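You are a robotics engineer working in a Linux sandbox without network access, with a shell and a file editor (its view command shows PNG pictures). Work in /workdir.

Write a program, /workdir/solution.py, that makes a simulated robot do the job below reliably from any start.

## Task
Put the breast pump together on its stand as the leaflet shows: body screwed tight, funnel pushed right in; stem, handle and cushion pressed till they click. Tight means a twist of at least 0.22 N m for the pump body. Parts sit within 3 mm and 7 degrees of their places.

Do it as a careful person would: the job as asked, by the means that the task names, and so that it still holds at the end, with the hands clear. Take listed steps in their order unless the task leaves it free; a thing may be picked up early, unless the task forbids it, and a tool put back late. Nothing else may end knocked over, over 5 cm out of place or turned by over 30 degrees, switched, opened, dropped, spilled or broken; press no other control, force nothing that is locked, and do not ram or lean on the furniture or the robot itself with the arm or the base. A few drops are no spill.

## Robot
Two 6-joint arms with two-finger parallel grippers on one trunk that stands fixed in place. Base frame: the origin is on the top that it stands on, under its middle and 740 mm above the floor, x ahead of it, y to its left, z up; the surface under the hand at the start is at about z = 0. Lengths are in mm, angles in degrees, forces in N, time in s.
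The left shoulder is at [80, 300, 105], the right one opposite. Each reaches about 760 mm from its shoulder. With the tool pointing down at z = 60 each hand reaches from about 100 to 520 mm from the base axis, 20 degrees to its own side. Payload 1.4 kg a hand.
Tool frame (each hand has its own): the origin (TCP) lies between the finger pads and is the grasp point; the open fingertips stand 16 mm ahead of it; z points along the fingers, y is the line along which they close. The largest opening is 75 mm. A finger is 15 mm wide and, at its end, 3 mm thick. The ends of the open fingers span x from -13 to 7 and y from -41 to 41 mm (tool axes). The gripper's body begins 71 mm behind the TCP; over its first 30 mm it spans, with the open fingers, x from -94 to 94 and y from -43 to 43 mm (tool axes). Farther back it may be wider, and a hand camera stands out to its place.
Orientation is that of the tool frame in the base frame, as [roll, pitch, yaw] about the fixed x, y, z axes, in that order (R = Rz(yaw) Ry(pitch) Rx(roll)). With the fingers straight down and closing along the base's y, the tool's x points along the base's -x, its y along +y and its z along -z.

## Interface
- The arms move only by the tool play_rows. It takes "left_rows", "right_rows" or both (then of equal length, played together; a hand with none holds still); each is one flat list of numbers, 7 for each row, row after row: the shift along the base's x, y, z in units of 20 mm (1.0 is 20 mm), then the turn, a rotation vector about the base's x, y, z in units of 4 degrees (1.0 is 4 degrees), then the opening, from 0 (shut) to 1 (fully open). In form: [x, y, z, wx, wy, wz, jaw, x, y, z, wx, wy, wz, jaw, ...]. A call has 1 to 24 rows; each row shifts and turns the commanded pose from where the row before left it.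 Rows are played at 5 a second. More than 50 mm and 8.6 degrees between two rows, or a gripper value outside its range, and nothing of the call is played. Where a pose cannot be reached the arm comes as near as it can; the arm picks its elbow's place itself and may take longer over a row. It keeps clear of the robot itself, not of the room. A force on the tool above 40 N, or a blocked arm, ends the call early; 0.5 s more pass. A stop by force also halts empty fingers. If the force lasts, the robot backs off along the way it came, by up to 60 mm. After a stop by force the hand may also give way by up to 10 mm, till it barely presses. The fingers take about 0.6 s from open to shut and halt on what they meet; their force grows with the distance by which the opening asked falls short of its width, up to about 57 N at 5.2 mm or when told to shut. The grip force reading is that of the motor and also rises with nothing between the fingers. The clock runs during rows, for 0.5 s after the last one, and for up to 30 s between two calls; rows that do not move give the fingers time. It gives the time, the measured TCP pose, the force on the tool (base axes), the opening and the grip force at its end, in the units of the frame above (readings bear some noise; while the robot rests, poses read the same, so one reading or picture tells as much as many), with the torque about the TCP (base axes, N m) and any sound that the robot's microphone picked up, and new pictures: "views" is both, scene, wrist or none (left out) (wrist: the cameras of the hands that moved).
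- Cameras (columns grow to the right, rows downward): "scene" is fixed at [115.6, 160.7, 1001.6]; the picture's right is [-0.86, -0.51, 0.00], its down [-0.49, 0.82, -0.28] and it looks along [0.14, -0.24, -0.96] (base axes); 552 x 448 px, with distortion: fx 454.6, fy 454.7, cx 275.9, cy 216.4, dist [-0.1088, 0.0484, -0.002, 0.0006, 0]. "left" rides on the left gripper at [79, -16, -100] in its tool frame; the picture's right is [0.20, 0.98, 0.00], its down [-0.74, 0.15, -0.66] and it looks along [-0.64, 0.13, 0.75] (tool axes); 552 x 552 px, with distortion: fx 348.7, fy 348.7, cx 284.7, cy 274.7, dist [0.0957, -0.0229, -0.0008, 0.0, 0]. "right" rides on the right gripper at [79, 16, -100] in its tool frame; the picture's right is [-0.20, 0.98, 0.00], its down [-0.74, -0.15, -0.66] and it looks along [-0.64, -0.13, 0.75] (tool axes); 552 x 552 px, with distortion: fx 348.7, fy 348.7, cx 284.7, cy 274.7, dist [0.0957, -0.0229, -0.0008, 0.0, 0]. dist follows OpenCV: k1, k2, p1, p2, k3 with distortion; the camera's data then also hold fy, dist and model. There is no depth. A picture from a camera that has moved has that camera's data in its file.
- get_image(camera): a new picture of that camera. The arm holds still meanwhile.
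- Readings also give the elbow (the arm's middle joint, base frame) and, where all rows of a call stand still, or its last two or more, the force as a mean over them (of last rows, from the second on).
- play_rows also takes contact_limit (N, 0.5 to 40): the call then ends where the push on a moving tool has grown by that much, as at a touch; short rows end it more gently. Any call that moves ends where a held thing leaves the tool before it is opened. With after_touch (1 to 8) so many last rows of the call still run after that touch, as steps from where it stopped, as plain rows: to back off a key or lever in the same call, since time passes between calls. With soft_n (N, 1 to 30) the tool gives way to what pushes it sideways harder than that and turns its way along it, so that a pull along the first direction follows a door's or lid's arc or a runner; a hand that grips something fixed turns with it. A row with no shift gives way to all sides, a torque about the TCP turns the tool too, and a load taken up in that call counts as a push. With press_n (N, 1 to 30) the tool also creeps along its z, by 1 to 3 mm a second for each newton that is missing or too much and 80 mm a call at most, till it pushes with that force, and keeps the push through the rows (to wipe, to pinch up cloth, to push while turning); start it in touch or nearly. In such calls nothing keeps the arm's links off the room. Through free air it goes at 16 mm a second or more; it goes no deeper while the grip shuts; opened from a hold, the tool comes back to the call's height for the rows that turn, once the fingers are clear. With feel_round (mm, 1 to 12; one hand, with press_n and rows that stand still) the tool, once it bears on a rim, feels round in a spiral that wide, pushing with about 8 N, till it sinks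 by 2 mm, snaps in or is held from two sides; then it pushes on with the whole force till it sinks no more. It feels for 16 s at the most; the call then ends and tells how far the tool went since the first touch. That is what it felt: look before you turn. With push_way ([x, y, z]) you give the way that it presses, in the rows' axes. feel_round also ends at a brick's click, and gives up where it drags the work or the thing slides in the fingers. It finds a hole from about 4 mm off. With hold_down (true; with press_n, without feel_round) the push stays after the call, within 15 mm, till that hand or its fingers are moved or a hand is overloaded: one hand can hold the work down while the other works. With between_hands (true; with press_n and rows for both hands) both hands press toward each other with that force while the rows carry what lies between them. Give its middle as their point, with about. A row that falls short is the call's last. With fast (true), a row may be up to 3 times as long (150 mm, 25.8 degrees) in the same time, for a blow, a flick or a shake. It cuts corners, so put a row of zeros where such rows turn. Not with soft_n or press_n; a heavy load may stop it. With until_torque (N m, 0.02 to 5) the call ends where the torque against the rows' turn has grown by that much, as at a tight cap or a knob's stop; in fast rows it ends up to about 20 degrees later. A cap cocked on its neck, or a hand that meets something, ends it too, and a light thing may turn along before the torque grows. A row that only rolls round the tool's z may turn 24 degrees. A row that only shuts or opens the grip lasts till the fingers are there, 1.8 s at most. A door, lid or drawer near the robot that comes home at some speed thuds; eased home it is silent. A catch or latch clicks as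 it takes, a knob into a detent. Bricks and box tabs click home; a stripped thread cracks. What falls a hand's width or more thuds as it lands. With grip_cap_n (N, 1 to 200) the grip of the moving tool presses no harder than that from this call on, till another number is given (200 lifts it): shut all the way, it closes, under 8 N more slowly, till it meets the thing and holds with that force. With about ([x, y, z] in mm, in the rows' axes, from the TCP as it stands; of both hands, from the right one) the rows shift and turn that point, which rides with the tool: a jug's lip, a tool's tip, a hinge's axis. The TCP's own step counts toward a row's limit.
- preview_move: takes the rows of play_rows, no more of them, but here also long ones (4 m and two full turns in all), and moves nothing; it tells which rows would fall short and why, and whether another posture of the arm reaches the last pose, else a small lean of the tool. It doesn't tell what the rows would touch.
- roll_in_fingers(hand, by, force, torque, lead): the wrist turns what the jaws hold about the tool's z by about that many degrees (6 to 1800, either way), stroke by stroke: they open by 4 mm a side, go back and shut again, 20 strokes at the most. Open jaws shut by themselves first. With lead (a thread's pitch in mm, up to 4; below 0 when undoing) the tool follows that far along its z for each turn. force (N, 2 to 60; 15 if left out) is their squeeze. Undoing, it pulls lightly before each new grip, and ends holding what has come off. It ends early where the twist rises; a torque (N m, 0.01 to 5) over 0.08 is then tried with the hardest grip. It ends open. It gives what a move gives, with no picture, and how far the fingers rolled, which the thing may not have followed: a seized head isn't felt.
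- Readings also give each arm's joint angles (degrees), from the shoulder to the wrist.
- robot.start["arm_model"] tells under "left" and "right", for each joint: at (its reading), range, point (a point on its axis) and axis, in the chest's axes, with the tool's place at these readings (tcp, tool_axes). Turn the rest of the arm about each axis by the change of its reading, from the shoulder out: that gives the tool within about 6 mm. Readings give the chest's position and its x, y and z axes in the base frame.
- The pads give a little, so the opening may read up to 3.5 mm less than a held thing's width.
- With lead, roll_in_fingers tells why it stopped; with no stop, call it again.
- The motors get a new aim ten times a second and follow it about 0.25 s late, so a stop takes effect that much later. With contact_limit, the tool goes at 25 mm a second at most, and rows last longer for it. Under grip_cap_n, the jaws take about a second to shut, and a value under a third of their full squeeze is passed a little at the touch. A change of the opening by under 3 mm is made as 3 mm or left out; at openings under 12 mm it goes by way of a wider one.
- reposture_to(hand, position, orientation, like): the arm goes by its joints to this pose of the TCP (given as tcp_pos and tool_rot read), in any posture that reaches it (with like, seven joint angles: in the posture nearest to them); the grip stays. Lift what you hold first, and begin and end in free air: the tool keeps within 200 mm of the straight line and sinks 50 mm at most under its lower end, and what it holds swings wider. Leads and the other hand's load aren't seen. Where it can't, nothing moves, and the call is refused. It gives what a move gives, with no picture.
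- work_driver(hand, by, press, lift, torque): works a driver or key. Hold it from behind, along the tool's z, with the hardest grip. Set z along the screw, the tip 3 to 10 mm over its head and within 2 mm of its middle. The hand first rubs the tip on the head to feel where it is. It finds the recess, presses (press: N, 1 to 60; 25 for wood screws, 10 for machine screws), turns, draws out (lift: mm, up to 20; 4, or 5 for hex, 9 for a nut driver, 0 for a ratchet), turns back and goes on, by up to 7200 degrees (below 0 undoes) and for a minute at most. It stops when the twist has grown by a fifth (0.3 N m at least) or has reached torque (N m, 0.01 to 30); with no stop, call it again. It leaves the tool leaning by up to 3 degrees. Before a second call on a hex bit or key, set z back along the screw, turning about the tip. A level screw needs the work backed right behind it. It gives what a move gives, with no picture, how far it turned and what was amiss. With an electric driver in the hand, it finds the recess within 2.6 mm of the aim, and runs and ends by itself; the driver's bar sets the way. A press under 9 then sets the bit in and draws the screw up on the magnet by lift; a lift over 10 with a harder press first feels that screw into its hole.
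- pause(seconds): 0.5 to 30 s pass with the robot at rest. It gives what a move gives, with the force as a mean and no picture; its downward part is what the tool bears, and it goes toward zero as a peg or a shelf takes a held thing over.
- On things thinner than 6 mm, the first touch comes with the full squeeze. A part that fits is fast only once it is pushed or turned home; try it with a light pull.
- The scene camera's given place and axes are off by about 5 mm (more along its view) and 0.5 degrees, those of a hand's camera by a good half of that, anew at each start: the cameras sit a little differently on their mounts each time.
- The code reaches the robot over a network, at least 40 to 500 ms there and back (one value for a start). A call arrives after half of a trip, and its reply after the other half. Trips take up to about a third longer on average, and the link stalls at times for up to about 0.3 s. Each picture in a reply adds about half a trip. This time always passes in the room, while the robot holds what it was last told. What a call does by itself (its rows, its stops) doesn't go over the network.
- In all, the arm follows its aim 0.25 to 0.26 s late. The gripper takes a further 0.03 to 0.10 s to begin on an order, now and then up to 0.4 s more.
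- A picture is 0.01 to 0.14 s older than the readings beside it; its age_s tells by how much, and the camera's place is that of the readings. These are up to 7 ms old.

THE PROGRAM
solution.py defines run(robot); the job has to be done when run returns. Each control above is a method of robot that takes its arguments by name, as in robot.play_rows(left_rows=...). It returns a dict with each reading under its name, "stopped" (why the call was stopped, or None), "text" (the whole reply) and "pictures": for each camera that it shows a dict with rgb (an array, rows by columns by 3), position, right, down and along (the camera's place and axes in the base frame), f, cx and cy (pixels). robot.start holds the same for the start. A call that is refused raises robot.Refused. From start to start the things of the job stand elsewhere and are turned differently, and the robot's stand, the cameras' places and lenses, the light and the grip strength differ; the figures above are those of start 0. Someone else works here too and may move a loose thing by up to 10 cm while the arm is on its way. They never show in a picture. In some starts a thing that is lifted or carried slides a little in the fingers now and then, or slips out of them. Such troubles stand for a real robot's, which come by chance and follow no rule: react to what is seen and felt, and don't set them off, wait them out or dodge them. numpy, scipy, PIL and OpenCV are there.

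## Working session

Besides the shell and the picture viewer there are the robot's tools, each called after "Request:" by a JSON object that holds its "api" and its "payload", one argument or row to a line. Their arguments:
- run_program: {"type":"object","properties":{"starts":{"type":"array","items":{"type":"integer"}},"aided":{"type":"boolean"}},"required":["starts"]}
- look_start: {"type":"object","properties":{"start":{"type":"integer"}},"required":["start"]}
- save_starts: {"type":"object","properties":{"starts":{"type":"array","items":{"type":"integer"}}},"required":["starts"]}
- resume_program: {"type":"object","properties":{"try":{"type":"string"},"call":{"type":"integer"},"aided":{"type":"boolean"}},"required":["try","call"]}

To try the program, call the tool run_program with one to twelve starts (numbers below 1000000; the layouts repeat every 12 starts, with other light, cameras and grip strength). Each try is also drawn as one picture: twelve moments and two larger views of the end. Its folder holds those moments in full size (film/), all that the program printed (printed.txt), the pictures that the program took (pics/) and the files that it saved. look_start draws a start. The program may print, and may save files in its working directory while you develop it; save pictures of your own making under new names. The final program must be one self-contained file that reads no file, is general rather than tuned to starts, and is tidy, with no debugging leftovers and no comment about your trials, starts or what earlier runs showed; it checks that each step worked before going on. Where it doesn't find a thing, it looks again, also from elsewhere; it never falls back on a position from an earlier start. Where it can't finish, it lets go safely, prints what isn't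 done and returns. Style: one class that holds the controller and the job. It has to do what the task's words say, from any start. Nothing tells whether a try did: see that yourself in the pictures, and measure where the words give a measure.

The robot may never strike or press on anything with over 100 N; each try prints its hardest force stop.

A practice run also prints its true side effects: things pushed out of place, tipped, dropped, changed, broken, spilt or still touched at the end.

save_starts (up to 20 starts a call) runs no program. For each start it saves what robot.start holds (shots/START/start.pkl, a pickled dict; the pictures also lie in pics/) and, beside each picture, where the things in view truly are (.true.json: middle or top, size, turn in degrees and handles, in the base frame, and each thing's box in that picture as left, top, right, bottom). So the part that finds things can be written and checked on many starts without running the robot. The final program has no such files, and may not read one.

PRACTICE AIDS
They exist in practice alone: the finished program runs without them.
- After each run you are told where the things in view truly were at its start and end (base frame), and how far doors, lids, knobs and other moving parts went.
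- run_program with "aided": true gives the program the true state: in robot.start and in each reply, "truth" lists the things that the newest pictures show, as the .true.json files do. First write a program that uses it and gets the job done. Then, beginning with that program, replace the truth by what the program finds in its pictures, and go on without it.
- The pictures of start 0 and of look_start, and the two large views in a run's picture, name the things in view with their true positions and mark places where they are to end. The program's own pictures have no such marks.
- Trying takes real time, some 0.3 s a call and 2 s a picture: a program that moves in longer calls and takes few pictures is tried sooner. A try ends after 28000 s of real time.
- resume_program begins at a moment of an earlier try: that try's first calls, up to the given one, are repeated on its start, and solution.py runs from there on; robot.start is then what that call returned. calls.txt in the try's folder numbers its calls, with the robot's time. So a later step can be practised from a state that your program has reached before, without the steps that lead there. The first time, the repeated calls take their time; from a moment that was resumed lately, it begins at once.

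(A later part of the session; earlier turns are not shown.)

```bash
cd /workdir && sed -n 268,350p src/g_job.py
```

```text
            cameras.append(helper)
        for nudge in NUDGES:
            self.move(hand, self.tool_for(hand, name, aim, part.depth + 6))
            self.settle(hand, self.tool_for(hand, name, aim, part.depth + 4))
            place_seen, part_seen = self.watch(cameras, name)
            if not place_seen:
                self.miss(part.on)
            if not part_seen:
                self.check_held(hand)
                self.unsettle(name)
                raise Trouble(f'the {name} does not show in the fingers')
            self.settle(hand, self.tool_for(hand, name, aim @ nudge, part.depth + 2))
            if self.slide_in(hand, name, aim @ nudge, cameras):
                return aim
        raise Trouble(f'the {name} does not go in')

    def slide_in(self, hand, name, aim, cameras):
        """Tells whether the part went in; it backs out again where it did not."""
        part, start = PARTS[name], self.where(hand)
        height = part.depth + 2
        for goal in [part.depth - 8] * (part.depth - part.short > 15) + [part.short]:
            heights = np.linspace(height, goal, int((height - goal) / 2) + 2)[1:]
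            done = self.follow(hand, self.tool_for(hand, name, aim, heights))
            self.check_held(hand)
            if height > part.depth:
                self.jostle()
                self.watch(cameras, name)
            height = goal
            if not done or self.offset(name)[1] > goal + 3:
                self.move(hand, start, 4)
                self.renew_aim(hand)
                self.jostle()
                return False
        return True

    def jostle(self, times=1):
        """Allows for the bottle having rocked in the stand, and the stand having crept."""
        self.loosen('stand', times * scatter((0, 0, 0, 0.7, 0.7, 0)))
        if 'bottle' in self.seated:
            self.loosen('bottle', times * scatter((1, 1, 0, 0.4, 0.4, 0)))

    # ------------------------------------------------------------ pressing

    def bearing(self, hand, T, way, force):
        """Joint aims at which the tool stays on the line through T along way and pushes along it."""
        q = self.solve(hand, shift((self.where(hand) - T)[:3, 3] @ way * way) @ T)
        return q + self.arms[hand].trim + joint_give(hand, q, force * way)

    def press(self, hand, T, way, forces):
        """Pushes harder and harder, while the holder pushes back, till something is heard or gives way."""
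        holder, held_at = self.holder, self.where(self.holder)
        for force in forces:
            paths = {hand: [self.bearing(hand, T, way, force)] * 2}
            if holder:
                q = self.solve(holder, shift(0.3 * force * brace(way)) @ held_at)
                paths[holder] = [q + self.arms[holder].trim + joint_give(holder, q, force * brace(way))] * 2
            if not self.play(paths) or self.heard or (self.where(hand) - T)[:3, 3] @ way > 12 + force / 3:
                break

    def ease_off(self, poses):
        """Takes the load off these hands, which end at the given poses."""
        for _ in range(2):
            if self.play({hand: np.linspace(self.arms[hand].aim, self.solve(hand, T) + self.arms[hand].trim, 5)[1:]
                          for hand, T in poses.items()}):
                break

    def choose_hold(self, hand, way):
        """The best grip on the handle's cap for holding the pump against a push this way."""
        grips, T, force = GRIPS['handle'], self.where('handle'), FIRM_PUSH * brace(way)
        askew = angle_between((T @ grips.pose)[..., :3, 2], force)
        cost = self.rate_grips(hand, 'handle', T, grips, 30 * UP, np.isfinite(grips.cost) & (askew < 80), force, BERTH)
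        return self.cheapest(hand, grips, cost + (askew / 30) ** 2)

    def press_home(self, hand, name, push, ahead):
        """Goes ahead and presses a part into its place; where that is sideways, the other hand holds the pump first."""
        way = -self.seat(name)[:3, 2]
        if way[2] > -0.9:
            self.grasp('handle', self.choose_hold(OTHER[hand], way), 30)
            self.holder = OTHER[hand]
        if ahead > 1:
            self.move(hand, shift(ahead * way) @ self.where(hand), 2)
        poses = {h: self.where(h) for h in (hand, self.holder) if h}
        self.press(hand, poses[hand], way, [force for force in FORCES if force <= push])
```

```bash
cd /workdir && cat src/e_core.py
```

```text
# ---------------------------------------------------------------- the job

FIXED = union(lathe([(0, 0), (48, 0), (48, 80), (28, 110), (28, 700), (0, 700)], 8),
              *[moved(shape, shift(place * (1, 1, 0))) for place in SHOULDER.values()
                for shape in (box(-38, 38, 102, 0, 22), lathe([(0, 0), (45, 0), (45, 105), (0, 105)], 8))])
DRIFT = scatter((0.2, 0.2, 0.2, 0.5, 0.5, 0.5))
ROOM, BERTH = 12.0, 10.0
PAD_GIVE = 0.8
UNSEEN_HEIGHT = 115.0
BLOCKING_FORCE = 15.0


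def least_costly(options):
    return min(options, key=lambda option: option.cost)


class Trouble(Exception):
    """A step did not go as planned."""


class PumpJob:
    """Keeps the estimate of the scene, moves the arms and works through the leaflet's steps."""

    def __init__(self, robot):
        self.robot = robot
        self.random = np.random.default_rng(0)
        self.nodes, self.arms, self.heard = {}, {}, ''
        self.seated, self.clicked, self.screwed, self.holder = [], False, 0.0, None
        self.met, self.toppled, self.ruled_out, self.shunned = set(), {'valve'}, [], []
        self.table_colours = defaultdict(list)
        self.cov = np.diag(np.tile([0.6, 0.6, 0.6, 3, 3, 3, 15, 15, 15], 2) ** 2)
        for k, hand in enumerate(SIDE):
            arm = self.arms[hand] = Record(at=slice(9 * k, 9 * k + 9), error=np.zeros(9), trim=np.zeros(6),
                                           opening=FULL_GAP, held=None)
            self.read_arm(hand, robot.start)
            arm.aim = arm.q
            self.put(hand, None, EYE, DRIFT)
            self.put(hand + ' camera', hand, camera_mount(hand), scatter((0.25, 0.25, 0.25, 3, 3, 3)))
        scene = robot.start['pictures']['scene']
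        turned = Rotation.from_matrix(np.c_[scene['right'], scene['down'], scene['along']]).as_rotvec(degrees=True)
        self.put('scene camera', None, to_pose(np.r_[turned, scene['position']]), scatter((0.5, 0.5, 0.5, 5, 5, 10)))
        for name in SHAPES:
            self.put(name, None, EYE, ON_TRAY)
            self.nodes[name].known = False
        for tray, load in TRAYS.items():
            for name, spot in load.items():
                self.put(name, tray, shift(spot), ON_TRAY)
        for hand, arm in self.arms.items():
            self.observe(hand, None, chain(hand, arm.q)[-1], np.diag([0, 0, 0, 1, 1, 1]) / 4.0 ** 2)

    # ------------------------------------------------------------ the estimate
    # Each hand, camera and thing is a node with a pose in its parent's frame. The filter's state holds
    # the errors of these poses and, for each arm, the errors of its joint readings and of its base.

    def put(self, name, parent, local, spread):
        """Starts a node anew, with nothing known of it but this pose and covariance."""
        if name not in self.nodes:
            self.nodes[name] = Record(at=slice(len(self.cov), len(self.cov) + 6))
            self.cov = np.pad(self.cov, (0, 6))
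        node = self.nodes[name]
        node.parent, node.local, node.known = parent, local, True
        self.cov[node.at] = self.cov[:, node.at] = 0
        self.cov[node.at, node.at] = spread

    def loosen(self, name, spread):
        at = self.nodes[name].at
        self.cov[at, at] += spread

    def things(self):
        return [name for name in SHAPES if all(self.nodes[n].known for n in self.lineage(name))]

    def frames(self, hand, q):
        error = self.arms[hand].error
        return shift(error[6:]) @ chain(hand, q + error[:6])

    def solve(self, hand, T):
        """The joint readings at which the tool truly has these poses."""
        error = self.arms[hand].error
        return joint_angles(hand, shift(-error[6:]) @ T @ inv(self.nodes[hand].local)) - error[:6]

    def locate(self, name):
        """A node's pose in the base frame, and how that turns and shifts with the filter's state."""
        if name is None:
            return EYE, np.zeros((6, len(self.cov)))
        node = self.nodes[name]
        T, J = self.locate(node.parent)
        if name in SIDE:
            arm = self.arms[name]
            links = self.frames(name, arm.q)
            T, J[:, arm.at] = links[-1], np.c_[joint_axes(name, links), np.eye(6)[:, 3:]]
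        T = T @ node.local
        J[:, node.at] = adjoint(T)
        return T, J

    def where(self, name):
        return self.locate(name)[0]

    def relative(self, name, reference):
        (T, J), (base, J_base) = self.locate(name), self.locate(reference)
        return inv(base) @ T, adjoint(inv(T)) @ (J - J_base)

    def observe(self, name, reference, seen, information):
        """Takes in that a node was seen at this pose in the frame of another."""
        T, J = self.relative(name, reference)
        gain = self.cov @ J.T @ np.linalg.solve(np.eye(6) + information @ J @ self.cov @ J.T, information)
        change = gain @ to_vector(inv(T) @ seen)
        self.cov -= gain @ (J @ self.cov)
        self.cov = (self.cov + self.cov.T) / 2
        for arm in self.arms.values():
            arm.error = arm.error + change[arm.at]
        for node in self.nodes.values():
            node.local = node.local @ to_pose(change[node.at])

    def attach(self, name, parent):
        """From now on the node moves with this parent."""
        node, A = self.nodes[name], np.eye(len(self.cov))
        node.local, A[node.at] = self.relative(name, parent)
        node.parent, self.cov = parent, A @ self.cov @ A.T

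    def lineage(self, name):
        return [] if name is None else [name] + self.lineage(self.nodes[name].parent)

    def riding_on(self, name):
        return [thing for thing in self.things() if name in self.lineage(thing)]

    # ------------------------------------------------------------ the arms

    def read_arm(self, hand, reply):
        arm = self.arms[hand]
        turned = Rotation.from_euler('xyz', reply[hand + '_tool_rot'], degrees=True).as_rotvec(degrees=True)
        arm.q = joint_angles(hand, to_pose(np.r_[turned, reply[hand + '_tcp_pos']]))
        arm.gap, arm.force = reply[hand + '_finger_gap'], np.array(reply[hand + '_ft_force'])
        arm.torque = np.array(reply[hand + '_wrist_torque'])

    def call(self, control, **arguments):
        reply = getattr(self.robot, control)(**arguments)
        self.heard += str(reply.get('heard', ''))
        self.clicked |= 'snap' in str(reply.get('heard', ''))
        for hand, arm in self.arms.items() if control != 'get_image' else ():
            before = arm.q
            self.read_arm(hand, reply)
            node, kept = self.nodes[hand], np.exp(-np.abs(arm.q - before).max() / 50)
            node.local = to_pose(kept * to_vector(node.local))
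            self.cov[node.at] *= kept
            self.cov[:, node.at] *= kept
            self.loosen(hand, (1 - kept ** 2) * DRIFT)
        return reply

    def play(self, paths, **options):
        """Plays a list of joint angles for each given hand, then a row at rest; tells whether they ran through."""
        ways, rows = {}, {}
        for hand, path in paths.items():
            if leeway(np.array(path)).min() < -25:
                raise Trouble(f'the {hand} arm cannot reach that far')
            q = [self.arms[hand].aim, *np.clip(path, JOINT_LOW, JOINT_HIGH)]
            ways[hand] = np.concatenate([q[:1]] + [self.joint_steps(hand, a, b, 40, 7.5) for a, b in zip(q, q[1:])])
        count = max(len(q) for q in ways.values())
        for hand, q in ways.items():
            arm, T = self.arms[hand], chain(hand, q[np.minimum(np.arange(count + 1), len(q) - 1)])[:, -1]
            rows[hand] = np.c_[np.diff(T[:, :3, 3], axis=0) / 20, to_vector(T[1:] @ inv(T[:-1]))[:, :3] / 4,
                               np.full(count, arm.opening / FULL_GAP)]
            arm.aim = q[-1]
        for k in range(0, count, 24):
            batch = {hand + '_rows': r[k:k + 24].ravel().tolist() for hand, r in rows.items()}
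            reply = self.call('play_rows', **batch, **options)
            if reply['stopped'] or any('out of reach' in key for key in reply):
                for hand in paths:
                    self.arms[hand].aim = self.arms[hand].q
                slip = re.search(r'row (\d+).*held thing left', str(reply['stopped']))
                if slip:
                    # A soft part that gives in the grip is reported in the same way as one that is lost.
                    for hand in paths:
                        self.check_held(hand)
                    rest = {hand: q[min(k + int(slip[1]), len(q) - 1):] for hand, q in ways.items()}
                    return self.play(rest, **options)
                for hand in paths:
                    self.arms[hand].trim = np.zeros(6)
                return False
        return True

    def check_held(self, hand):
        arm = self.arms[hand]
        if arm.held and arm.gap < 0.35 * arm.width:
            self.lose(arm.held)

    def lose(self, name):
        """Gives up the place of a part that has got away."""
        for arm in self.arms.values():
            arm.held = None if arm.held == name else arm.held
        self.attach(name, None)
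        self.nodes[name].known = False
        self.met.add(name)
        self.toppled.add(name)
        self.clicked = False
        raise Trouble(f'the {name} has got away')

    def joint_steps(self, hand, a, b, step, angle):
        """Joint angles from a, which is left out, to b, so close that the tool moves by no more than step and angle."""
        T = chain(hand, np.linspace(a, b, 9))[:, -1]
        x = to_vector(inv(T[:-1]) @ T[1:])
        n = int(np.ceil(8 * max(norm(x[:, 3:], axis=1).max() / step, norm(x[:, :3], axis=1).max() / angle, 0.1)))
        return np.linspace(a, b, n + 1)[1:]

    def follow(self, hand, poses, **options):
        """Takes the tool through these true poses."""
        arm, q = self.arms[hand], self.solve(hand, np.array(poses))
        if leeway(q).min() < -8:
            raise Trouble(f'the {hand} arm cannot reach that far')
        return self.play({hand: q + arm.trim}, **options)

    def move(self, hand, T, step=12.0, **options):
        return self.follow(hand, between(self.where(hand), T, step, step / 2.5), **options)

    def retreat(self, hand, way):
        """Draws an empty hand away, more along its fingers where the arm does not reach that far."""
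        T = self.where(hand)
        poses = shift(np.linspace(way, -norm(way) * T[:3, 2], 4)) @ T
        self.move(hand, poses[leeway(self.solve(hand, poses)).clip(max=3).argmax()], 8)

    def settle(self, hand, T, tolerance=0.5):
        """Makes up for the joints' give and friction until the tool is at T."""
        arm = self.arms[hand]
        for allowed in np.linspace(tolerance, tolerance + 0.8, 7):
            miss = to_vector(inv(self.where(hand)) @ T)
            if norm(miss[3:]) < allowed and norm(miss[:3]) < 1.5 * allowed:
                return
            if norm(miss[3:]) > 2.5 and norm(arm.force) > BLOCKING_FORCE:
                self.shunned.append(T)
                raise Trouble(f'the {hand} hand has met something')
            arm.trim = np.clip(0.4 * arm.trim + 0.6 * (arm.aim - arm.q), -2, 2)
            self.follow(hand, [T])

    def set_opening(self, hand, opening, **options):
        self.arms[hand].opening = opening
        self.play({hand: [self.arms[hand].aim] * 3}, **options)

    # ------------------------------------------------------------ keeping clear

    def balls(self, hand, q, gap):
        """Centres, for each set of joint angles, and radii of the balls that fill an arm."""
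        links = self.frames(hand, q)
        groups = [(links[..., k, :, :], np.array(balls, float)) for k, balls in LINK_BALLS.items()]
        groups.append((links[..., 6, :, :] @ self.nodes[hand].local, hand_balls(hand, gap)))
        centres = np.concatenate([apply(T, balls[:, :3]) for T, balls in groups], -2)
        return centres, np.concatenate([balls[:, 3] for _, balls in groups])

    def solids(self, names, view_from=EYE):
        poses = {name: view_from @ self.where(name) for name in names}
        return [(poses[name] @ frame, solid) for name in names for frame, solid in SHAPES[name].solids]

    def clearance(self, hand, q, gap=None, ignore=(), laden=False, berth=BERTH):
        """The least room round an arm at each set of joint angles.

        Laden counts what it holds. The other arm is given this berth, or is left out with None.
        """
        arm, other = self.arms[hand], self.arms[OTHER[hand]]
        centres, radii = self.balls(hand, q, arm.gap if gap is None else gap)
        own = norm(centres[:, :6] - centres[:, -4, None], axis=2).min(1) - radii[0] - radii[-4]
        carried = self.riding_on(hand)
        if laden and carried:
            load = np.concatenate([apply(self.relative(name, hand)[0], SKINS[name]) for name in carried])
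            centres = np.concatenate([centres, apply(self.frames(hand, q)[:, -1] @ self.nodes[hand].local, load)], 1)
            radii = np.r_[radii, np.ones(len(load))]
        centres, radii = centres[:, 2:], radii[2:]
        points = centres.reshape(-1, 3)
        obstacles = self.solids([name for name in self.things() if name not in carried and name not in ignore])
        unmapped = UNSEEN_HEIGHT * any(not self.nodes[tray].known for tray in TRAYS)
        room = np.minimum(distance(obstacles + FIXED.solids, points), points[:, 2] - unmapped)
        if berth is not None:
            theirs, sizes = self.balls(OTHER[hand], other.q, other.gap)
            coarse = (sizes > 10) | (np.arange(len(sizes)) % 5 == 0)
            middle = theirs.mean(0)
            near = np.flatnonzero((np.abs(points - middle) < np.abs(theirs - middle).max(0) + 110).all(1))
            room[near] = np.minimum(room[near], (cdist(points[near], theirs[coarse]) - sizes[coarse] - berth).min(1))
        return np.minimum(own, (room.reshape(len(q), -1) - radii).min(1))

    def route(self, hand, goal):
        """Joint angles to pass through on a free way to the goal."""
        start = self.arms[hand].q
        ends = np.array([start, goal])
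        tight, tips = self.clearance(hand, ends, laden=True) - 1, chain(hand, ends)[:, -1, :3, 3]
        least_leeway = min(leeway(ends).min(), 2)

        def free(*corners):
            for a, b in zip(corners, corners[1:]):
                q = self.joint_steps(hand, a, b, 10, 4)
                wanted = (tight + 0.1 * cdist(chain(hand, q)[:, -1, :3, 3], tips)).min(1).clip(max=ROOM)
                if leeway(q).min() < least_leeway or (self.clearance(hand, q, laden=True) < wanted).any():
                    return False
            return True

        def shortened(way):
            for k in range(len(way) - 2, 0, -1):
                if free(way[k - 1], way[k + 1]):
                    del way[k]
            return way[1:]

        if free(start, goal):
            return [goal]
        trees = [[start]], [[goal]]
        for attempt in range(400):
            ours, theirs = trees[attempt % 2], trees[1 - attempt % 2]
            way = ours[0 if attempt < 8 else self.random.integers(len(ours))]
            if attempt < 8:
                q = way[-1] + np.array([0, -1, 0, 0.3, 0, 0]) * 7 * (1 + attempt // 2)
            else:
                q = way[-1] + self.random.normal(size=(6, 6)) * self.random.uniform(4, 30)
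                q = np.clip(q, JOINT_LOW + 4, JOINT_HIGH - 4)
                q = q[self.clearance(hand, q, laden=True).argmax()]
            q = np.clip(q, JOINT_LOW + 4, JOINT_HIGH - 4)
            if free(way[-1], q):
                ours.append(way + [q])
                for rest in sorted(theirs, key=lambda w: norm(w[-1] - q))[:2]:
                    if free(q, rest[-1]):
                        return shortened((ours[-1] + rest[::-1])[::1 - attempt % 2 * 2])
        raise Trouble(f'no free way for the {hand} arm')

    def travel(self, hand, T):
        """Takes the tool to T on a way that keeps clear of everything known."""
        arm, goal = self.arms[hand], self.solve(hand, T)
        if leeway(goal) < -1:
            raise Trouble(f'the {hand} arm cannot reach that far')
        corners, path = [arm.aim] + self.route(hand, goal), []
        for a, b in zip(corners, corners[1:]):
            path += [*self.joint_steps(hand, a, b, 30, 7), b]
        arm.trim = np.zeros(6)
        if not self.play({hand: path}):
            raise Trouble(f'the {hand} arm was stopped on its way')
        self.renew_aim(hand)

    def renew_aim(self, hand):
        """Takes up the measured pose where a free arm is far from its aim, as the robot may cut a move short."""
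        arm = self.arms[hand]
        if norm((chain(hand, arm.aim) - chain(hand, arm.q))[-1, :3, 3]) > 6:
            arm.aim, arm.trim = arm.q, np.zeros(6)

    def rest(self, hand, clear_of=None):
        """Folds an arm up, turned aside where the other hand has to work near it."""
        poses = shift(SHOULDER[hand]) @ rz(SIDE[hand] * np.array([15, 50, 85])) @ shift((177, 0, 125)) @ aimed(0, 25)
        T = poses[0 if clear_of is None else norm((poses[:, :3, 3] - clear_of)[:, :2], axis=1).clip(max=230).argmax()]
        if np.abs(self.arms[hand].q - self.solve(hand, T)).max() > 5:
            self.travel(hand, T)

    # ------------------------------------------------------------ measuring

    def picture(self, camera):
        view = make_view(self.call('get_image', camera=camera)['pictures'][camera])
        view.camera = camera + ' camera'
        table = apply(inv(self.where(view.camera)), TABLE[np.abs(TABLE[:, 1]) < 450])
        if in_picture(view, table).any():
            self.table_colours[view.camera].append(table_colour(view, table[in_picture(view, table)]))
        return view

    def cover(self, view, name):
        """What may hide a thing, in the camera's frame."""
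        W = inv(self.where(view.camera))
        balls = [self.balls(hand, arm.q, arm.gap) for hand, arm in self.arms.items()]
        balls = np.concatenate([np.c_[apply(W, centres), radii + 0.8] for centres, radii in balls])
        return Record(balls=balls[(balls[:, 2] > 0) & (norm(balls[:, :3], axis=1) > balls[:, 3] + 15)],
                      solids=self.solids([thing for thing in self.things() if thing != name], W))

    def calibrate_mount(self, hand, picture):
        """Finds how a hand's camera sits from where the fingers show in its picture."""
        view, shape, bare = make_view(picture), jaws(self.arms[hand].gap), Record(balls=np.zeros((0, 4)), solids=[])
        C, J = self.relative(hand, hand + ' camera')
        fits = [refine(view, shape, C @ shift(offset), C, J @ self.cov @ J.T, bare, (14, 10, 8, 6, 4, 3, 2, 1.5))
                for offset in np.r_[np.zeros((1, 3)), 4 * np.eye(3), -4 * np.eye(3)]]
        fit = max(fits, key=lambda f: f.quality)
        if fit.quality > 0.4:
            noise = scatter((0.1, 0.1, 0.1, 0.3, 0.3, 0.3))
            self.observe(hand, hand + ' camera', fit.pose, softened(fit.information, noise))

    def shape(self, name):
        """A thing's shape as it is now: a soft part is squashed between the fingers."""
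        for hand, arm in self.arms.items():
            if arm.held == name and PARTS[name].squeeze < 200:
                across, S = self.relative(hand, name)[0][:3, 1], EYE.copy()
                S[:3, :3] -= np.outer(across, across) * np.clip(1 - (arm.gap + PAD_GIVE) / arm.width, 0, 0.5)
                return moved(SHAPES[name], S)
        return SHAPES[name]

    def fit(self, view, name):
        """The best fit of a thing near where it is expected, or None where too little of it would show."""
        shape, cover = self.shape(name), self.cover(view, name)
        C, J = self.relative(name, view.camera)
        spread = J @ self.cov @ J.T
        line = outline(view, shape, C, cover, step=4)
        if line.shown < 0.3 or line.weight.sum() < 8:
            return None
        motion = edge_motion(view, line, C)
        blur = np.sqrt(np.percentile((motion @ spread * motion).sum(1), 90))
        poses = [C] + [T for _, T in (slide(view, shape, C, 3 * blur + 3, cover) if blur > 1.5 else ())]
        for variance, axis in zip(*map(np.transpose, np.linalg.eigh(spread[:2, :2]))):
            if variance > 7 ** 2:
                poses += [C @ to_pose(k * spread[:, :2] @ axis / np.sqrt(variance)) for k in (-2.6, -1.3, 1.3, 2.6)]
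        firmness = np.linalg.inv(spread + scatter((0.5,) * 6))
        fits = [refine(view, shape, T, C, 4 * spread + scatter((1.5, 1.5, 1.5, 1, 1, 1)), cover) for T in poses]
        for fit in fits:
            miss = to_vector(inv(C) @ fit.pose)
            fit.surprise = miss @ firmness @ miss
        return max(fits, key=lambda f: f.quality * min(1, f.shown / line.shown + 0.2) - 0.002 * min(f.surprise, 50))

    def take_in(self, view, name, fit):
        sight = inv(fit.pose)[:3, 3] - SKINS[name].mean(0)
        noise = scatter((0.4, 0.4, 0.4, 0.25, 0.25, 0.25), shift(SKINS[name].mean(0)))
        noise[3:, 3:] += np.outer(sight, sight) * (0.2 / np.ptp(SKINS[name], axis=0).mean() + 0.008) ** 2
        if name == 'bottle':
            # From the side, the clear plastic hardly shows how it leans toward the camera.
            tipping = np.cross(UP, unit(sight))
            noise[:3, :3] += np.outer(tipping, tipping) * (7 * norm(tipping) ** 4) ** 2
        self.observe(name, view.camera, fit.pose, softened(fit.information, noise / fit.shown))

    def unsettle(self, name):
        """Allows for a thing having been moved, having settled or having slid in the fingers."""
        parent = self.nodes[name].parent
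        if parent in SIDE:
            self.loosen(name, scatter((2, 10, 2, 4, 1, 4), self.relative(parent, name)[0]))
        elif name in self.seated:
            self.loosen(name, scatter((3, 3, 0, 0.5, 0.5, 0.5) if name in ROCKERS else (1, 1, 4, 0.5, 0.5, 1)))
        elif name in PARTS and parent == PARTS[name].on:
            self.loosen(name, scatter((6, 6, 4, 3, 3, 3)))
        elif name in SHAPES:
            T = self.where(name)
            roll = 1 if angle_between(T[:3, 2], UP) < 20 else 8
            self.loosen(name, scatter((roll, roll, 8, 12, 12, roll / 2), inv(T) @ shift(self.middle(name))))

    def measure(self, view, name):
        """Updates a thing from a picture; gives True if it was seen, False if it is missing, None if it is hidden."""
        fit, before = self.fit(view, name), self.cov.copy()
        if fit is None:
            return None
        if fit.quality < SURE_FIT or fit.surprise > 25:
            lineage = [thing for thing in self.lineage(name) if thing in SHAPES]
            to_beat = max(SURE_FIT, fit.quality + (0.1 if fit.surprise < 25 else -0.03))
            for things in filter(None, (lineage[:1], lineage[1:])):
                for thing in things:
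                    self.unsettle(thing)
                wider = self.fit(view, name)
                if wider and wider.surprise < 25 and wider.quality > to_beat:
                    fit = wider
                    break
            else:
                self.cov = before
        if fit.quality < GOOD_FIT:
            return False
        self.take_in(view, name, fit)
        return True

    def look(self, camera, *names):
        view = self.picture(camera)
        return [self.measure(view, name) for name in names]
```

```bash
cd /workdir && cat src/f_search.py src/c_things.py
```

```text
    # ------------------------------------------------------------ finding things

    def bare(self, view, sought):
        """Which pixels show neither an arm nor another known thing that stands up from the table."""
        W, mask = inv(self.where(view.camera)), np.ones(view.image.shape[:2], np.uint8)
        balls = self.cover(view, None).balls
        for (x, y), ball in zip(project(view, balls[:, :3]), balls):
            if norm(ball[:2]) < 1.3 * ball[2]:
                cv2.circle(mask, (int(x), int(y)), int(view.focal[0] * ball[3] / ball[2]), 0, -1)
        for name in self.things():
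            points = apply(W @ self.where(name), SKINS[name])
            if name not in (sought, *TRAYS) and points[:, 2].max() > 20:
                cv2.fillConvexPoly(mask, cv2.convexHull(project(view, points[points[:, 2] > 20]).astype(np.int32)), 0)
        return mask.astype(np.float32)

    def merit(self, view, name, fit):
        """How well a fit explains the picture, by its edges and by the colour inside them."""
        if fit.shown < 0.35:
            return 0.0
        pixels, covered = silhouette(view, SHAPES[name], fit.pose, SKINS[name])
        load = self.solids([thing for thing in self.riding_on(name) if thing != name], fit.pose @ inv(self.where(name)))
        free = sample(view.bare, pixels) * ~hidden(load, np.zeros(3), 3000 * rays(view, pixels))
        match = sample(likeness(view, name), pixels)
        inside, outside = (match[k] @ free[k] / max(free[k].sum(), 1) for k in (covered, ~covered))
        return fit.quality * np.minimum(1, (inside / 0.6, 1.2 - outside * (name in TINTS), 0.6 + fit.shown / 2)).prod()

    def try_pose(self, view, name, parent, local, spread):
        """Fits a thing that is supposed to be at this pose."""
        plan = self.imagined()
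        plan.put(name, parent, local, spread)
        C, J = plan.relative(name, view.camera)
        reaches = (8, *REACHES) if np.ptp(SKINS[name]) > 200 else REACHES
        freedom = 4 * J @ plan.cov @ J.T + scatter((1,) * 6)
        fit = refine(view, SHAPES[name], C, C, freedom, plan.cover(view, name), reaches)
        fit.merit, fit.guess = plan.merit(view, name, fit), (parent, local, spread)
        return fit

    def floor(self, point):
        """The tray under a point, if there is one, and the height of what a thing would rest on there."""
        for name in TRAYS:
            if name in self.things() and (np.abs(apply(inv(self.where(name)), point)[:2]) < (97, 107)).all():
                return name, TRAY_FLOOR
        return None, 0.0

    def guesses(self, view, name, attitude):
        """Poses at which a thing in this attitude may stand, by its colour and then by its outline."""
        camera, middle, found = self.where(view.camera), apply(attitude.pose, BULKS[name].mean(0)), []
        W, cover, radius = inv(camera), self.cover(view, name), 0.3 * np.sort(np.ptp(BULKS[name], axis=0))[1]
        places = (FAR_SIDE if name == 'leaflet' else TABLE) + UP * middle[2]
        for place in coloured_spots(view, name, W, places, radius):
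            span = (radius + 10) * view.focal[0] / apply(W, place)[2]
            for T in shift(place) @ rz(attitude.yaws) @ shift(-middle) @ attitude.pose:
                for score, C in slide(view, SHAPES[name], W @ T, span, cover, depths=(1.0,), keep=1):
                    ray = apply(camera @ C, BULKS[name].mean(0)) - camera[:3, 3]
                    spot = camera[:3, 3] + ray * (middle[2] - camera[2, 3]) / ray[2]
                    found.append((score, shift(spot - place + UP * (name in PARTS) * self.floor(spot)[1]) @ T))
        poses = []
        for _, T in sorted(found, key=lambda guess: -guess[0]):
            if len(poses) < 12 and sum(norm((T - other)[:3, 3]) < radius for other in poses) < 4:
                poses.append(T)
        return poses

    def turned_by_load(self, view, name, fit):
        """The fit of a tray, turned so that what belongs on it shows in its place; None if that isn't plain."""
        load, options = [part for part in PARTS if self.nodes[part].parent == name and self.nodes[part].known], []
        parent, local, spread = fit.guess
        for angle in range(0, 360, 90):
            turned = self.try_pose(view, name, parent, local @ rz(angle), spread)
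            if turned.merit > 0.7 * fit.merit:
                plan = self.imagined()
                plan.accept(view, name, turned)
                merits = [plan.try_pose(view, part, name, self.nodes[part].local, ON_TRAY).merit for part in load]
                change = angle_between((local @ rz(angle))[:3, 0], self.nodes[name].local[:3, 0])
                as_before = name in self.met and change < 45 and turned.merit > 0.4
                options.append((sum(max(merit - 0.3, 0) for merit in merits) + 0.5 * as_before, turned))
        options.sort(key=lambda option: -option[0])
        return options[0][1] if options and options[0][0] > 0.2 + sum(option[0] for option in options[1:2]) else None

    def accept(self, view, name, fit):
        self.put(name, *fit.guess)
        self.take_in(view, name, fit)
        tray = self.floor(self.where(name)[:3, 3])[0]
        if name in PARTS and tray:
            self.attach(name, tray)

    def candidates(self, view, name):
        """Lists of fits for a thing, the likelier ones first."""
        node = self.nodes[name]
        fits = [self.try_pose(view, name, node.parent, node.local, ON_TRAY)] if name in self.met else []
        yield [fit for fit in fits if fit.merit > 0.62]
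        others = self.solids([thing for thing in self.things() if thing not in (name, *TRAYS)])
        for attitude in [UPRIGHT[name], *(FALLEN[name] if name in self.toppled else ())]:
            for T in self.guesses(view, name, attitude):
                T = T @ rz(heading(node.local[:3, 0]) * (name == 'stand'))
                if name not in self.toppled or np.mean(distance(others, apply(T, SKINS[name])) < -1) < 0.15:
                    fits.append(self.try_pose(view, name, None, T, scatter(attitude.spread, inv(T) @ shift(T[:3, 3]))))
                    fits[-1].merit *= attitude.odds
        yield fits

    def find(self, view, name, least_merit):
        """The fit of a thing anywhere in a picture but where a closer look has ruled it out, or None."""
        white_balance(view, np.median(self.table_colours[view.camera], 0))
        view.bare = self.bare(view, name)
        barred = [point for thing, point in self.ruled_out if thing == name and view.camera == 'scene camera']
        for fits in self.candidates(view, name):
            for fit in sorted(fits, key=lambda f: -f.merit):
                point = apply(self.where(view.camera) @ fit.pose, SKINS[name].mean(0))
                if fit.merit > least_merit and all(norm(point - other) > 25 for other in barred):
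                    barred.append(point)
                    fit = self.turned_by_load(view, name, fit) if name in TRAYS else fit
                    if fit:
                        return fit
        return None

    def examine(self, hand, name):
        """Takes a close look at a loose part; one that was found from afar may turn out to rest in another attitude."""
        if self.go_to_see(hand, self.middle(name), 200):
            view = self.picture(hand)
            fit = self.find(view, name, 0.42) if name in self.met else None
            if fit and norm(apply(self.where(view.camera) @ fit.pose, SKINS[name].mean(0)) - self.middle(name)) < 30:
                self.accept(view, name, fit)
            elif self.measure(view, name) is False:
                self.miss(name)

    def missing(self):
        return [name for name in ('leaflet', 'blue tray', 'grey tray', 'stand', *PARTS) if not self.nodes[name].known]

    def search(self, view, least_merit=0.48):
        for name in ('stand', *TRAYS):
            if name in self.things():
                self.measure(view, name)
        for name in self.missing():
            placed = all(self.nodes[thing].known for thing in self.lineage(name)[1:])
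            fit = self.find(view, name, LEAST_MERIT.get(name, least_merit)) if placed else None
            if fit:
                self.accept(view, name, fit)
                self.met.add(name)

    def survey(self):
        """Searches for what is missing from one place after another, and takes a poorer fit as it goes on."""
        last_seen = [self.middle(name) * (1, 1, 0) for name in self.missing() if name in self.met]
        for k, point in enumerate([*last_seen[:2], *LOOKOUTS]):
            if not self.missing():
                break
            if k > 3:
                self.toppled.update(set(self.missing()) & set(PARTS))
            for hand in sorted(SIDE, key=lambda h: norm(SHOULDER[h] - point) + 200 * bool(self.arms[h].held)):
                self.rest(OTHER[hand], point)
                if self.go_to_see(hand, point, 340):
                    for camera in (hand, 'scene'):
                        if self.missing():
                            self.search(self.picture(camera), max(0.48 - 0.01 * k, 0.4))
                    break
        lacking = [name for name in self.missing() if name != 'leaflet']
        if lacking:
            raise Trouble(f'the {lacking[0]} is nowhere to be seen')

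    def miss(self, name):
        """Gives up the place of a thing that does not show there, and of what it stands on."""
        things = [thing for thing in self.lineage(name) if thing in SHAPES]
        self.ruled_out += [(name, self.middle(name))] * (name not in self.seated)
        self.met.update(things)
        for thing in things:
            self.nodes[thing].known = thing in self.seated
        raise Trouble(f'the {name} is not where it was')

    def glance(self):
        """Checks with the fixed camera that nothing big has been moved, and searches for whatever is missing."""
        view = self.picture('scene')
        for name in ('stand', *TRAYS):
            fit = self.fit(view, name) if name in self.things() else None
            if fit and fit.shown > 0.5 and fit.quality < 0.33:
                self.nodes[name].known = False
        if set(self.missing()) - {'leaflet'}:
            self.search(view)
            self.survey()

# ---------------------------------------------------------------- the things of the job

PORT = rise(39.9) @ ry(-54.8)
TRAY_FLOOR = 4.0
THREAD, TWIST, TIGHT = 830, 20, 0.36
SCREW_PUSH, FIRM_PUSH = 10, 26


def cup(outer, inner, height):
    return unseen(lathe([(inner, TRAY_FLOOR), (outer, TRAY_FLOOR), (outer, height), (inner, height)], 30))


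def tray(*fixtures):
    rims = [moved(box(depth - 3, depth, width - 12, 0, 11), rz(angle))
            for angle, depth, width in ((0, 100, 110), (90, 110, 100), (180, 100, 110), (270, 110, 100))]
    corners = [unseen(moved(box(-7, 7, 7, 0, 11), shift((x, y, 0)))) for x in (-92, 92) for y in (-102, 102)]
    return union(unseen(box(-97, 97, 107, 0, TRAY_FLOOR)), *rims, *corners,
                 *[moved(shape, shift((x, y, 0))) for x, y, shape in fixtures])


def above(shape, height):
    """The shape without its edges up to this height, which its shadow blurs."""
    return with_edges(shape, np.maximum(shape.a[:, 2], shape.b[:, 2]) > height)


SHAPES = {
    'stand': above(lathe([(0, 0), (46, 0), (46, 2.5), (44.5, 6.2), (31.6, 11.1), (29.2, 24), (26.4, 24), (26.4, 4.2),
                          (0, 4.2)]), 1),
    'bottle': lathe([(0, 0), (21.5, 0), (25, 2.9), (25, 69.6), (23, 81), (15.9, 81.4), (15.9, 96), (13.4, 96),
                     (13.4, 80), (0, 80)]),
    'valve': union(lathe([(0, 15), (9.2, 15), (12.9, 17.6), (12.9, 24.1), (16.5, 24.1), (16.5, 26.1), (8.1, 26.1),
                          (8.1, 35.8), (6.9, 37), (3.9, 37), (3.9, 26.1), (0, 26.1)]),
                   unseen(lathe([(0, 0), (4.5, 0), (8.9, 15), (0, 15)]))),
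    'body': union(lathe([(0, 16), (17.2, 16), (17.2, 0), (21.6, 0), (21.6, 13.4), (13.5, 28.6), (13.5, 63.9),
                         (24.8, 76.1), (24.8, 86.1), (21.6, 86.1), (21.6, 93), (20.6, 94), (17.2, 94), (17.2, 76.5),
                         (0, 76.5)]),
                  moved(lathe([(0, 8.5), (14.7, 8.5), (14.7, 53.2), (11.8, 53.2), (11.8, 24), (0, 24)]), PORT),
                  box(20, 29.5, 5.5, 72.6, 85)),
    'diaphragm': lathe([(0, 0), (13.5, 0), (16.9, 4), (16.9, 16.5), (20.5, 16.5), (20.5, 18.5), (6.4, 18.5),
                        (6.4, 28.8), (5.3, 30), (0, 30)]),
    'stem': lathe([(0, 12), (6.7, 12), (6.7, 0), (9.5, 0), (9.5, 15.5), (4, 18.5), (4, 27.6), (6.1, 28.8), (6.1, 31.8),
                   (5.2, 33), (0, 33)]),
    'handle': union(lathe([(21.8, 0), (24.5, 0), (24.5, 10.7), (22.3, 16.6), (19.5, 19.8), (12.4, 21.8), (9.9, 21.8),
                           (9.9, 19), (21.8, 9)]),
                    bar((22.5, 12.6), (43.6, 5.4), 6.3, 9.4), bar((41.7, 8), (57.7, -20.3), 5.7, 9.4),
                    bar((57.7, -20.3), (65.1, -80.8), 5.7, 9.4)),
    'funnel': lathe([(8.2, 0), (10.7, 0), (10.7, 25.5), (13.2, 25.5), (13.2, 47.6), (29.8, 67.1), (29.8, 70),
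                     (26.8, 70), (10.6, 47.5), (10.6, 27.4), (8.2, 27.4)]),
    'cushion': lathe([(8, 0), (10, 0), (27.5, 21.1), (29.5, 21.1), (29.5, 27.4), (29.2, 29), (24.5, 29), (8, 3)]),
    'grey tray': tray((2, -51, cup(16, 12, 31)), (-34, 45, cup(7.2, 0, 18))),
    'blue tray': tray((-52, 5, cup(14.3, 11.5, 18.5)), (-2, 68, cup(7.7, 0, 106)), (50, -8, cup(7.2, 0, 16))),
    'leaflet': moved(union(prism([(-95, 1), (-92, 0), (60, 260), (57, 261)], 210),
                           unseen(prism([(-90, 0), (96, 0), (60, 255)], 200))), rz(90)),
}
SKINS = {name: skin(shape) for name, shape in SHAPES.items()}
BULKS = {**SKINS, 'handle': SKINS['handle'][SKINS['handle'][:, 0] < 25]}


def attitude(name, turned=EYE, yaws=(0,), tilt=1.0):
    """A way in which a thing may rest on the table, with the yaws that look different and how sure its pose is."""
    pose = rise(max(0, -apply(turned, SHAPES[name].a)[:, 2].min())) @ turned
    return Record(pose=pose, yaws=np.array(yaws), odds=1 if turned is EYE else 0.92,
                  spread=(tilt, tilt, 10, 15, 15, 1 + tilt / 4))


ROUND = range(0, 360, 20)
LOPSIDED = ('body', 'handle')
UPRIGHT = {name: attitude(name, yaws=ROUND if name in LOPSIDED else (0,)) for name in SHAPES}
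UPRIGHT['leaflet'] = attitude('leaflet', yaws=range(-110, -69, 5))
# The tilts, and for lopsided parts the spins, at which a part comes to rest when it has fallen.
RESTS = {'bottle': [(90, 0)], 'valve': [(30, 0), (62, 0), (132, 0)], 'body': [(88, 103), (88, -103), (84, 0), (180, 0)],
         'diaphragm': [(74, 0), (143, 0)], 'stem': [(90, 0)], 'funnel': [(74, 0), (180, 0)],
         'handle': [(43, 180), (92, 74), (92, -74), (119, 0), (157, 0)], 'cushion': [(20, 0), (47, 0), (180, 0)]}
FALLEN = {name: [attitude(name, ry(tilt) @ rz(spin), ROUND if np.ptp(SKINS[name]) > 60 else range(0, 360, 30), 10)
                 for tilt, spin in rests] for name, rests in RESTS.items()}
TRAYS = {'grey tray': {'bottle': (60, 55, 4), 'body': (-34, 45, 4)},
         'blue tray': {'funnel': (-52, 5, 4), 'handle': (-2.5, 68, 86), 'cushion': (50, -8, 4), 'stem': (5, -72, 4)}}
UPRIGHT.update({name: attitude(name, yaws=range(0, 90, 5)) for name in TRAYS})
ON_TRAY = scatter((0.5, 0.5, 4, 2, 2, 0.7))
TABLE = np.stack(np.meshgrid(np.arange(40, 600, 8), np.arange(-620, 640, 8), 0.0), -1).reshape(-1, 3)
FAR_SIDE = np.stack(np.meshgrid(np.arange(440, 720, 20), np.arange(-360, 420, 20), 0.0), -1).reshape(-1, 3)
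LOOKOUTS = np.array([(x, y, 0.0) for x in (280, 130, 420) for y in (300, -280, 20, 520, -500)])
LEAST_MERIT = {'grey tray': 0.28, 'blue tray': 0.28, 'leaflet': 0.7}
TABLE_TINT = np.array([-0.05, -0.07], np.float32)
TINTS = {'stand': (0.15, 0.31), 'handle': (0.15, 0.31), 'valve': (0.09, -0.56), 'diaphragm': (-0.22, 0),
         'cushion': (0.28, 0.04), 'blue tray': (-0.15, 0.12)}


def part(on, seat, depth, lift, bands, squeeze=200, floppy=False, keyed=False, snaps=False, push=0, short=0, proud=0):
    return Record(**locals())


# For each part, in the leaflet's order: what it goes on, its pose there, how deep it goes in, how far it is lifted at
# first, and the round bands it may be held by (radius, lowest height for the fingers, place on the pads, best lean of
# the tool, room beside the open fingers). A soft part bears only so much squeeze. A part is first set down short of
# its place, and then may need a push; a threaded one stands proud till it is turned.
PARTS = {
    'bottle': part('stand', rise(5), 19, 40, [(25, 45, 3, 30, 13)], squeeze=15),
    'valve': part('bottle', rise(71.9), 24, 20, [(8.1, 29, 10, 7, 5.5)], squeeze=10),
    'body': part('bottle', rise(84), 13, 35, [(24.8, 72, 7, 35, 13)], short=6, proud=6),
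    'diaphragm': part('body', rise(77.8), 16.5, 20, [(6.4, 20, 10, 25, 13)], squeeze=10),
    'stem': part('diaphragm', rise(18), 12, 25, [(9.5, 3, 9, 25, 13)], snaps=True, push=34, short=1.5),
    'handle': part('body', rise(86.1), 12, 25, [(24.5, 1, 9, 25, 13)], keyed=True, snaps=True, push=34, short=1.5),
    'funnel': part('body', PORT @ rise(27.8), 26, 20, [(29.8, 60, 8, 0, 13)], push=26, short=18),
    'cushion': part('funnel', rise(49.5), 13, 20, [(29.5, 19.5, 10, 0, 13)], squeeze=9, floppy=True, snaps=True,
                    short=6),
}
SPINS = np.arange(0, 360, 10)
FORCES = (4, 4, 4, 8, 12, 16, 19, 22, 24, 26, 28, 30, 32, 34)


def grips_of(name, bands, leans=range(-42, 85, 7), pinch=False):
    """Tool poses in a part's frame, a row for each band and lean and a column for each spin, with their costs.

    A grip comes down along the part's axis; a pinch comes along the fingers and has the band's height in its middle.
    """
    rows, sink = [], PARTS[name].proud / 3
    for radius, lowest, pad, best, play in bands:
        middle = (np.interp(pad, FINGER[:, 0], FINGER[:, 1]) + np.interp(pad, FINGER[:, 0], FINGER[:, 2])) / 2
        opening = min(FULL_GAP, 2 * (radius + play))
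        for lean in leans:
            T = aimed(0, lean) @ shift((-middle, 0, -pad))
            tip = 0 if pinch else apply(T, [(6.4, 0, 15.5), (-4.1, 0, 15.5), (-14.5, 0, 6.5)])[:, 2].min()
            T = rz(SPINS) @ rise(lowest - tip) @ T
            room = np.full(len(SPINS), np.inf)
            for gap, back in [(2 * radius + 2, 0), (2 * radius + 2, -sink)] + [(opening, h) for h in (0, 8, 16)]:
                balls = np.r_[hand_balls('left', gap), CAMERA_BALLS]
                centres = apply(T @ rise(-back) if pinch else rise(back) @ T, balls[:, :3])
                away = distance(SHAPES[name].solids, centres.reshape(-1, 3))
                room = np.minimum(room, (away.reshape(len(SPINS), -1) - balls[:, 3]).min(1))
            if room.max() > 0:
                cost = 0 if best is None else ((lean - best) / 25) ** 2
                rows.append((T, np.where(room > 0, cost, np.inf), [2 * radius], [opening]))
    poses, costs, widths, openings = (np.array(column) for column in zip(*rows))
    return Record(pose=poses, cost=costs, width=widths, opening=openings)


GRIPS = {name: grips_of(name, part.bands) for name, part in PARTS.items()}
SKIRT_GRIPS = grips_of('body', [(21.6, 2, 9, 70, 9)])
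SIDE_HOLD = grips_of('bottle', [(25, 62, 12, None, 13)], (-74, -70, -65, -60, 65, 70, 74))

# The radius, height and place on the pads at which a fallen part can be pinched from any side.
WAISTS = {'bottle': (25, 45, 3), 'valve': (16.5, 25, 10), 'body': (21.6, 8, 9), 'diaphragm': (20.5, 17.5, 10),
          'stem': (9.5, 9, 9), 'handle': (24.5, 6, 9), 'funnel': (13.2, 38, 9), 'cushion': (29.5, 22.5, 13)}

# Half-open fingertips inside the cushion's cone, which centres them.
POKE_LEANS = np.arange(0, 43, 7)[:, None]
POKE = Record(pose=rz(SPINS) @ shift((-3.9, 0, 16)) @ aimed(0, POKE_LEANS) @ shift((-4.9, 0, -14.2)),
              cost=((POKE_LEANS - 14) / 25) ** 2, width=33.0 + 0 * POKE_LEANS, opening=33.0 + 0 * POKE_LEANS)
NUDGES = shift([(0, 0, 0), (0, 0, 0), (1.2, 0, 0), (-1.2, 0, 0), (0, 1.2, 0), (0, -1.2, 0)])
TRIES = 6
ROCKERS = ('bottle', 'funnel')  # these sit loosely in their places
ROCKING = (8, 0, 3)  # how far across, along and in tilt the bottle's top may be from where it was last seen


def brace(way):
    """The force on the cap that balances a newton pushed into the port this way."""
    return way * (-0.68, -0.68, 0.6)
```

```bash
cd /workdir && cat dev/lg.sh dev/res.sh dev/job.py | head -120; W=200 sh dev/lg.sh 066_start13 488 503; sed -n 494,500p runs/066_start13/calls.txt | cut -c1-400
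```

```text
# usage: lg.sh run from to [grep -v pattern]
awk -v a=$2 -v b=$3 '{ if (match($0,/^\[[0-9]+\]/)) n=substr($0,2,RLENGTH-2)+0; if (n>=a && n<=b) print }' /workdir/runs/$1*/log.txt | grep -v -E "${4:-hidden}" | sed -E 's/ +/ /g; s/\[ /[/g; s/\.0\b//g' | cut -c1-${W:-200}
# res.sh RUN CK step...   writes a stub that goes on from a checkpoint
R=$1; K=$2; shift; shift
cat > /workdir/solution.py <<X
import sys; sys.path.insert(0,'/workdir/dev')
from job import *
def f(s):
    for n in '$*'.split():
        s.attempt(s.mount,n) if n in PARTS else s.attempt(getattr(s,n))
    s.withdraw()
def run(robot): go(robot, ck='/workdir/runs/$R/ck$K.pkl', f=f)
X
from harness import *
def caller(k=2): return sys._getframe(k)
CUR=[]
def _tinit(t,msg):
    Exception.__init__(t,msg)
    if CUR: CUR[0].say('TROUBLE',msg,[(f.name,f.lineno) for f in traceback.extract_stack() if f.filename.endswith('pump.py')][2:]); print('trouble:',msg)
Trouble.__init__=_tinit
class Job(Dev):
    def __init__(s,*a):
        s.table_colours=defaultdict(list); s.toppled={'valve'}; super().__init__(*a); s.clicked=s.clicked is True; CUR[:]=[s]
    def play(s,paths,**o):
        r=super().play(paths,**o); f=caller(); v=f.f_locals
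        if f.f_code.co_name=='press':
            h,T,holder=v['hand'],v['T'],v['holder']; a=s.arms[h]
            s.say(f"F{v['force']}",a.force,'off',(s.where(h)-T)[:3,3],'gap',a.gap,*(['| H',s.arms[holder].force,(s.where(holder)-v['held_at'])[:3,3]] if holder else []))
        return r
    def end_stroke(s,hand,T):
        v=caller().f_locals; r=super().end_stroke(hand,T)
        s.say('STROKE',hand,round(r),*([f"twist {v['twist']:.2f} at",v['angle']] if 'twist' in v else [])); return r
    def offset(s,name):
        r=super().offset(name); f=caller(); v=f.f_locals
        if f.f_code.co_name=='slide_in': s.say('in',name,v['goal'],np.array(r),'F',s.arms[v['hand']].force,'gap',s.arms[v['hand']].gap)
        if f.f_code.co_name in('shows_in_place','straighten','check_pump'): s.say('PLACE',name,v.get('sightings',''),np.array(r),s.tr(name))
        return r
    def attempt(s,step,*a):
        super().attempt(step,*a); label=' '.join([step.__name__,*a]); s.show(); s.done=getattr(s,'done',[])+[label]; s.ck(label)
    def show(s,*names):
        if 'truth' not in s.robot.start: return
        s.call('get_image',camera='scene')
        s.say('   TRUE',*[f"{n} {t['centre']} t{t['tilt']} y{t['yaw']:.0f} |" for n in names or ['stand']+s.seated for t in [truth_of(s.last,n)] if t])
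    def grasp(s,name,grip,height):
        s.say('GRASP',name,grip.hand,f'cost {grip.cost:.1f} lean {angle_between(grip.pose[:3,2],-UP):.0f}',getattr(grip,'angle',''))
        try: super().grasp(name,grip,height)
        finally: s.say('   gap',s.arms[grip.hand].gap)
    def candidates(s,view,name):
        for fits in super().candidates(view,name):
            t=truth_of(s.last,name); cam=s.where(view.camera); m=np.array([f.merit for f in fits])
            if len(fits) and not t: s.say('  find',view.camera[:5],name,f'unlisted {m.max():.2f}')
            elif len(fits):
                e=np.array([norm(apply(cam@f.pose,MID[name])[:2]-t['centre'][:2]) for f in fits]); ok=e<(60 if name in('leaflet',*TRAYS) else 40)
                s.say('  find',view.camera[:5],name,f"{m[ok].max(initial=0):.2f}/{m[~ok].max(initial=0):.2f}")
            yield fits
    def accept(s,view,name,fit):
        super().accept(view,name,fit)
        if fit.merit>0 and not getattr(s,'plan',0): s.say('FOUND',name,view.camera[:5],f'{fit.merit:.2f}',s.where(name)[:3,3],s.tr(name))
    def imagined(s):
        p=super().imagined(); p.plan=1; return p
    def search(s,view,*a):
        super().search(view,*a); im=view.rgb.copy()
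        for k in s.things():
            for p in outline(view,SHAPES[k],s.relative(k,view.camera)[0],s.cover(view,k)).pixels.round().astype(int): im[p[1],p[0]]=(255,0,0)
        cv2.imwrite(f'fits/{s.n:03d}_search.png',im[...,::-1])
def go(robot,ck=None,f=None,cls=Job):
    s=cls(robot,ck)
    try: f(s) if f else s.run()
    except (Exception,KeyboardInterrupt) as e: s.say(traceback.format_exc()); print('EXC',repr(e))
    s.dump()
[488] right body q0.71 s0.41 sur1 [-0.1 -0.2 0.1 0.8 0.7 -0. ] d230 r0.4 e[3.1 0.9 -0.4] t0
[488] right funnel q0.53 s0.36 sur1 [0. 0.1 0. -0.1 -0.5 0.8] d171 r-0.9 e[3.2 1.8 -0.9] t57
[488] right cushion q0.64 s0.88 sur2 [0.7 -0.1 0.4 0.3 0.2 -0.4] d147 r0.5 e[4.8 2.7 0. ] t53
[489] left body q0.69 s0.44 sur1 [0.2 0.2 -0.1 -0.2 -0.9 -0.2] d226 r1 e[2.5 1.3 -0.4] t0
[489] left funnel q0.69 s0.67 sur2 [0.2 0.2 -0.2 -0.6 0.7 -0.1] d220 r-0.5 e[3.2 1.5 -0.9] t57
[489] left cushion q0.47 s0.45 sur2 [-0.1 0.8 -0.1 0.1 0.1 0. ] d221 r-0.1 e[4.9 2.7 0. ] t53
[489] left cushion q0.58 s0.45 sur1 [-2. 1.9 -0.1 -0.3 -0.8 0.3] d221 r0.2 e[4.9 2.7 0. ] t53
[489] in cushion 6 [0.6 5.7 2.4] F [0.3 -1.6 1.7] gap 41.2
[502] right funnel q0.43 s0.25 sur6 [-0.7 0.4 -0.1 1. 0.8 0.6] d175 r0.5 e[15.4 13.6 -0.8] t54
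[502] right funnel q0.43 s0.23 sur1 [-1. 1. -0.1 0.7 0.7 0.4] d175 r0.8 e[15.4 13.6 -0.8] t54
[502] right funnel q0.42 s0.80 sur2 [-0.7 -0.1 0.3 -2.3 -6.4 11.4] d175 r-12.8 e[15.4 13.6 -0.8] t54
[502] right cushion q0.33 s0.93 sur6 [0.9 2.3 -0.3 -4. -4.1 4.5] d158 r-6.6 e[15. 16.8 -10.2] t72
[502] right cushion q0.34 s0.92 sur3 [1.1 2.4 -0.5 -4.1 -4. 4.6] d158 r-6.7 e[15. 16.8 -10.2] t72
[502] right cushion q0.33 s0.92 sur0 [1.1 2.5 -0.8 -4.2 -4.1 4.7] d158 r-6.8 e[15. 16.8 -10.2] t72
494 804.5 s play_rows
495 805.5 s play_rows
496 806.6 s play_rows
497 812.9 s play_rows
498 814.6 s play_rows
499 819.4 s play_rows
500 821.4 s play_rows
```

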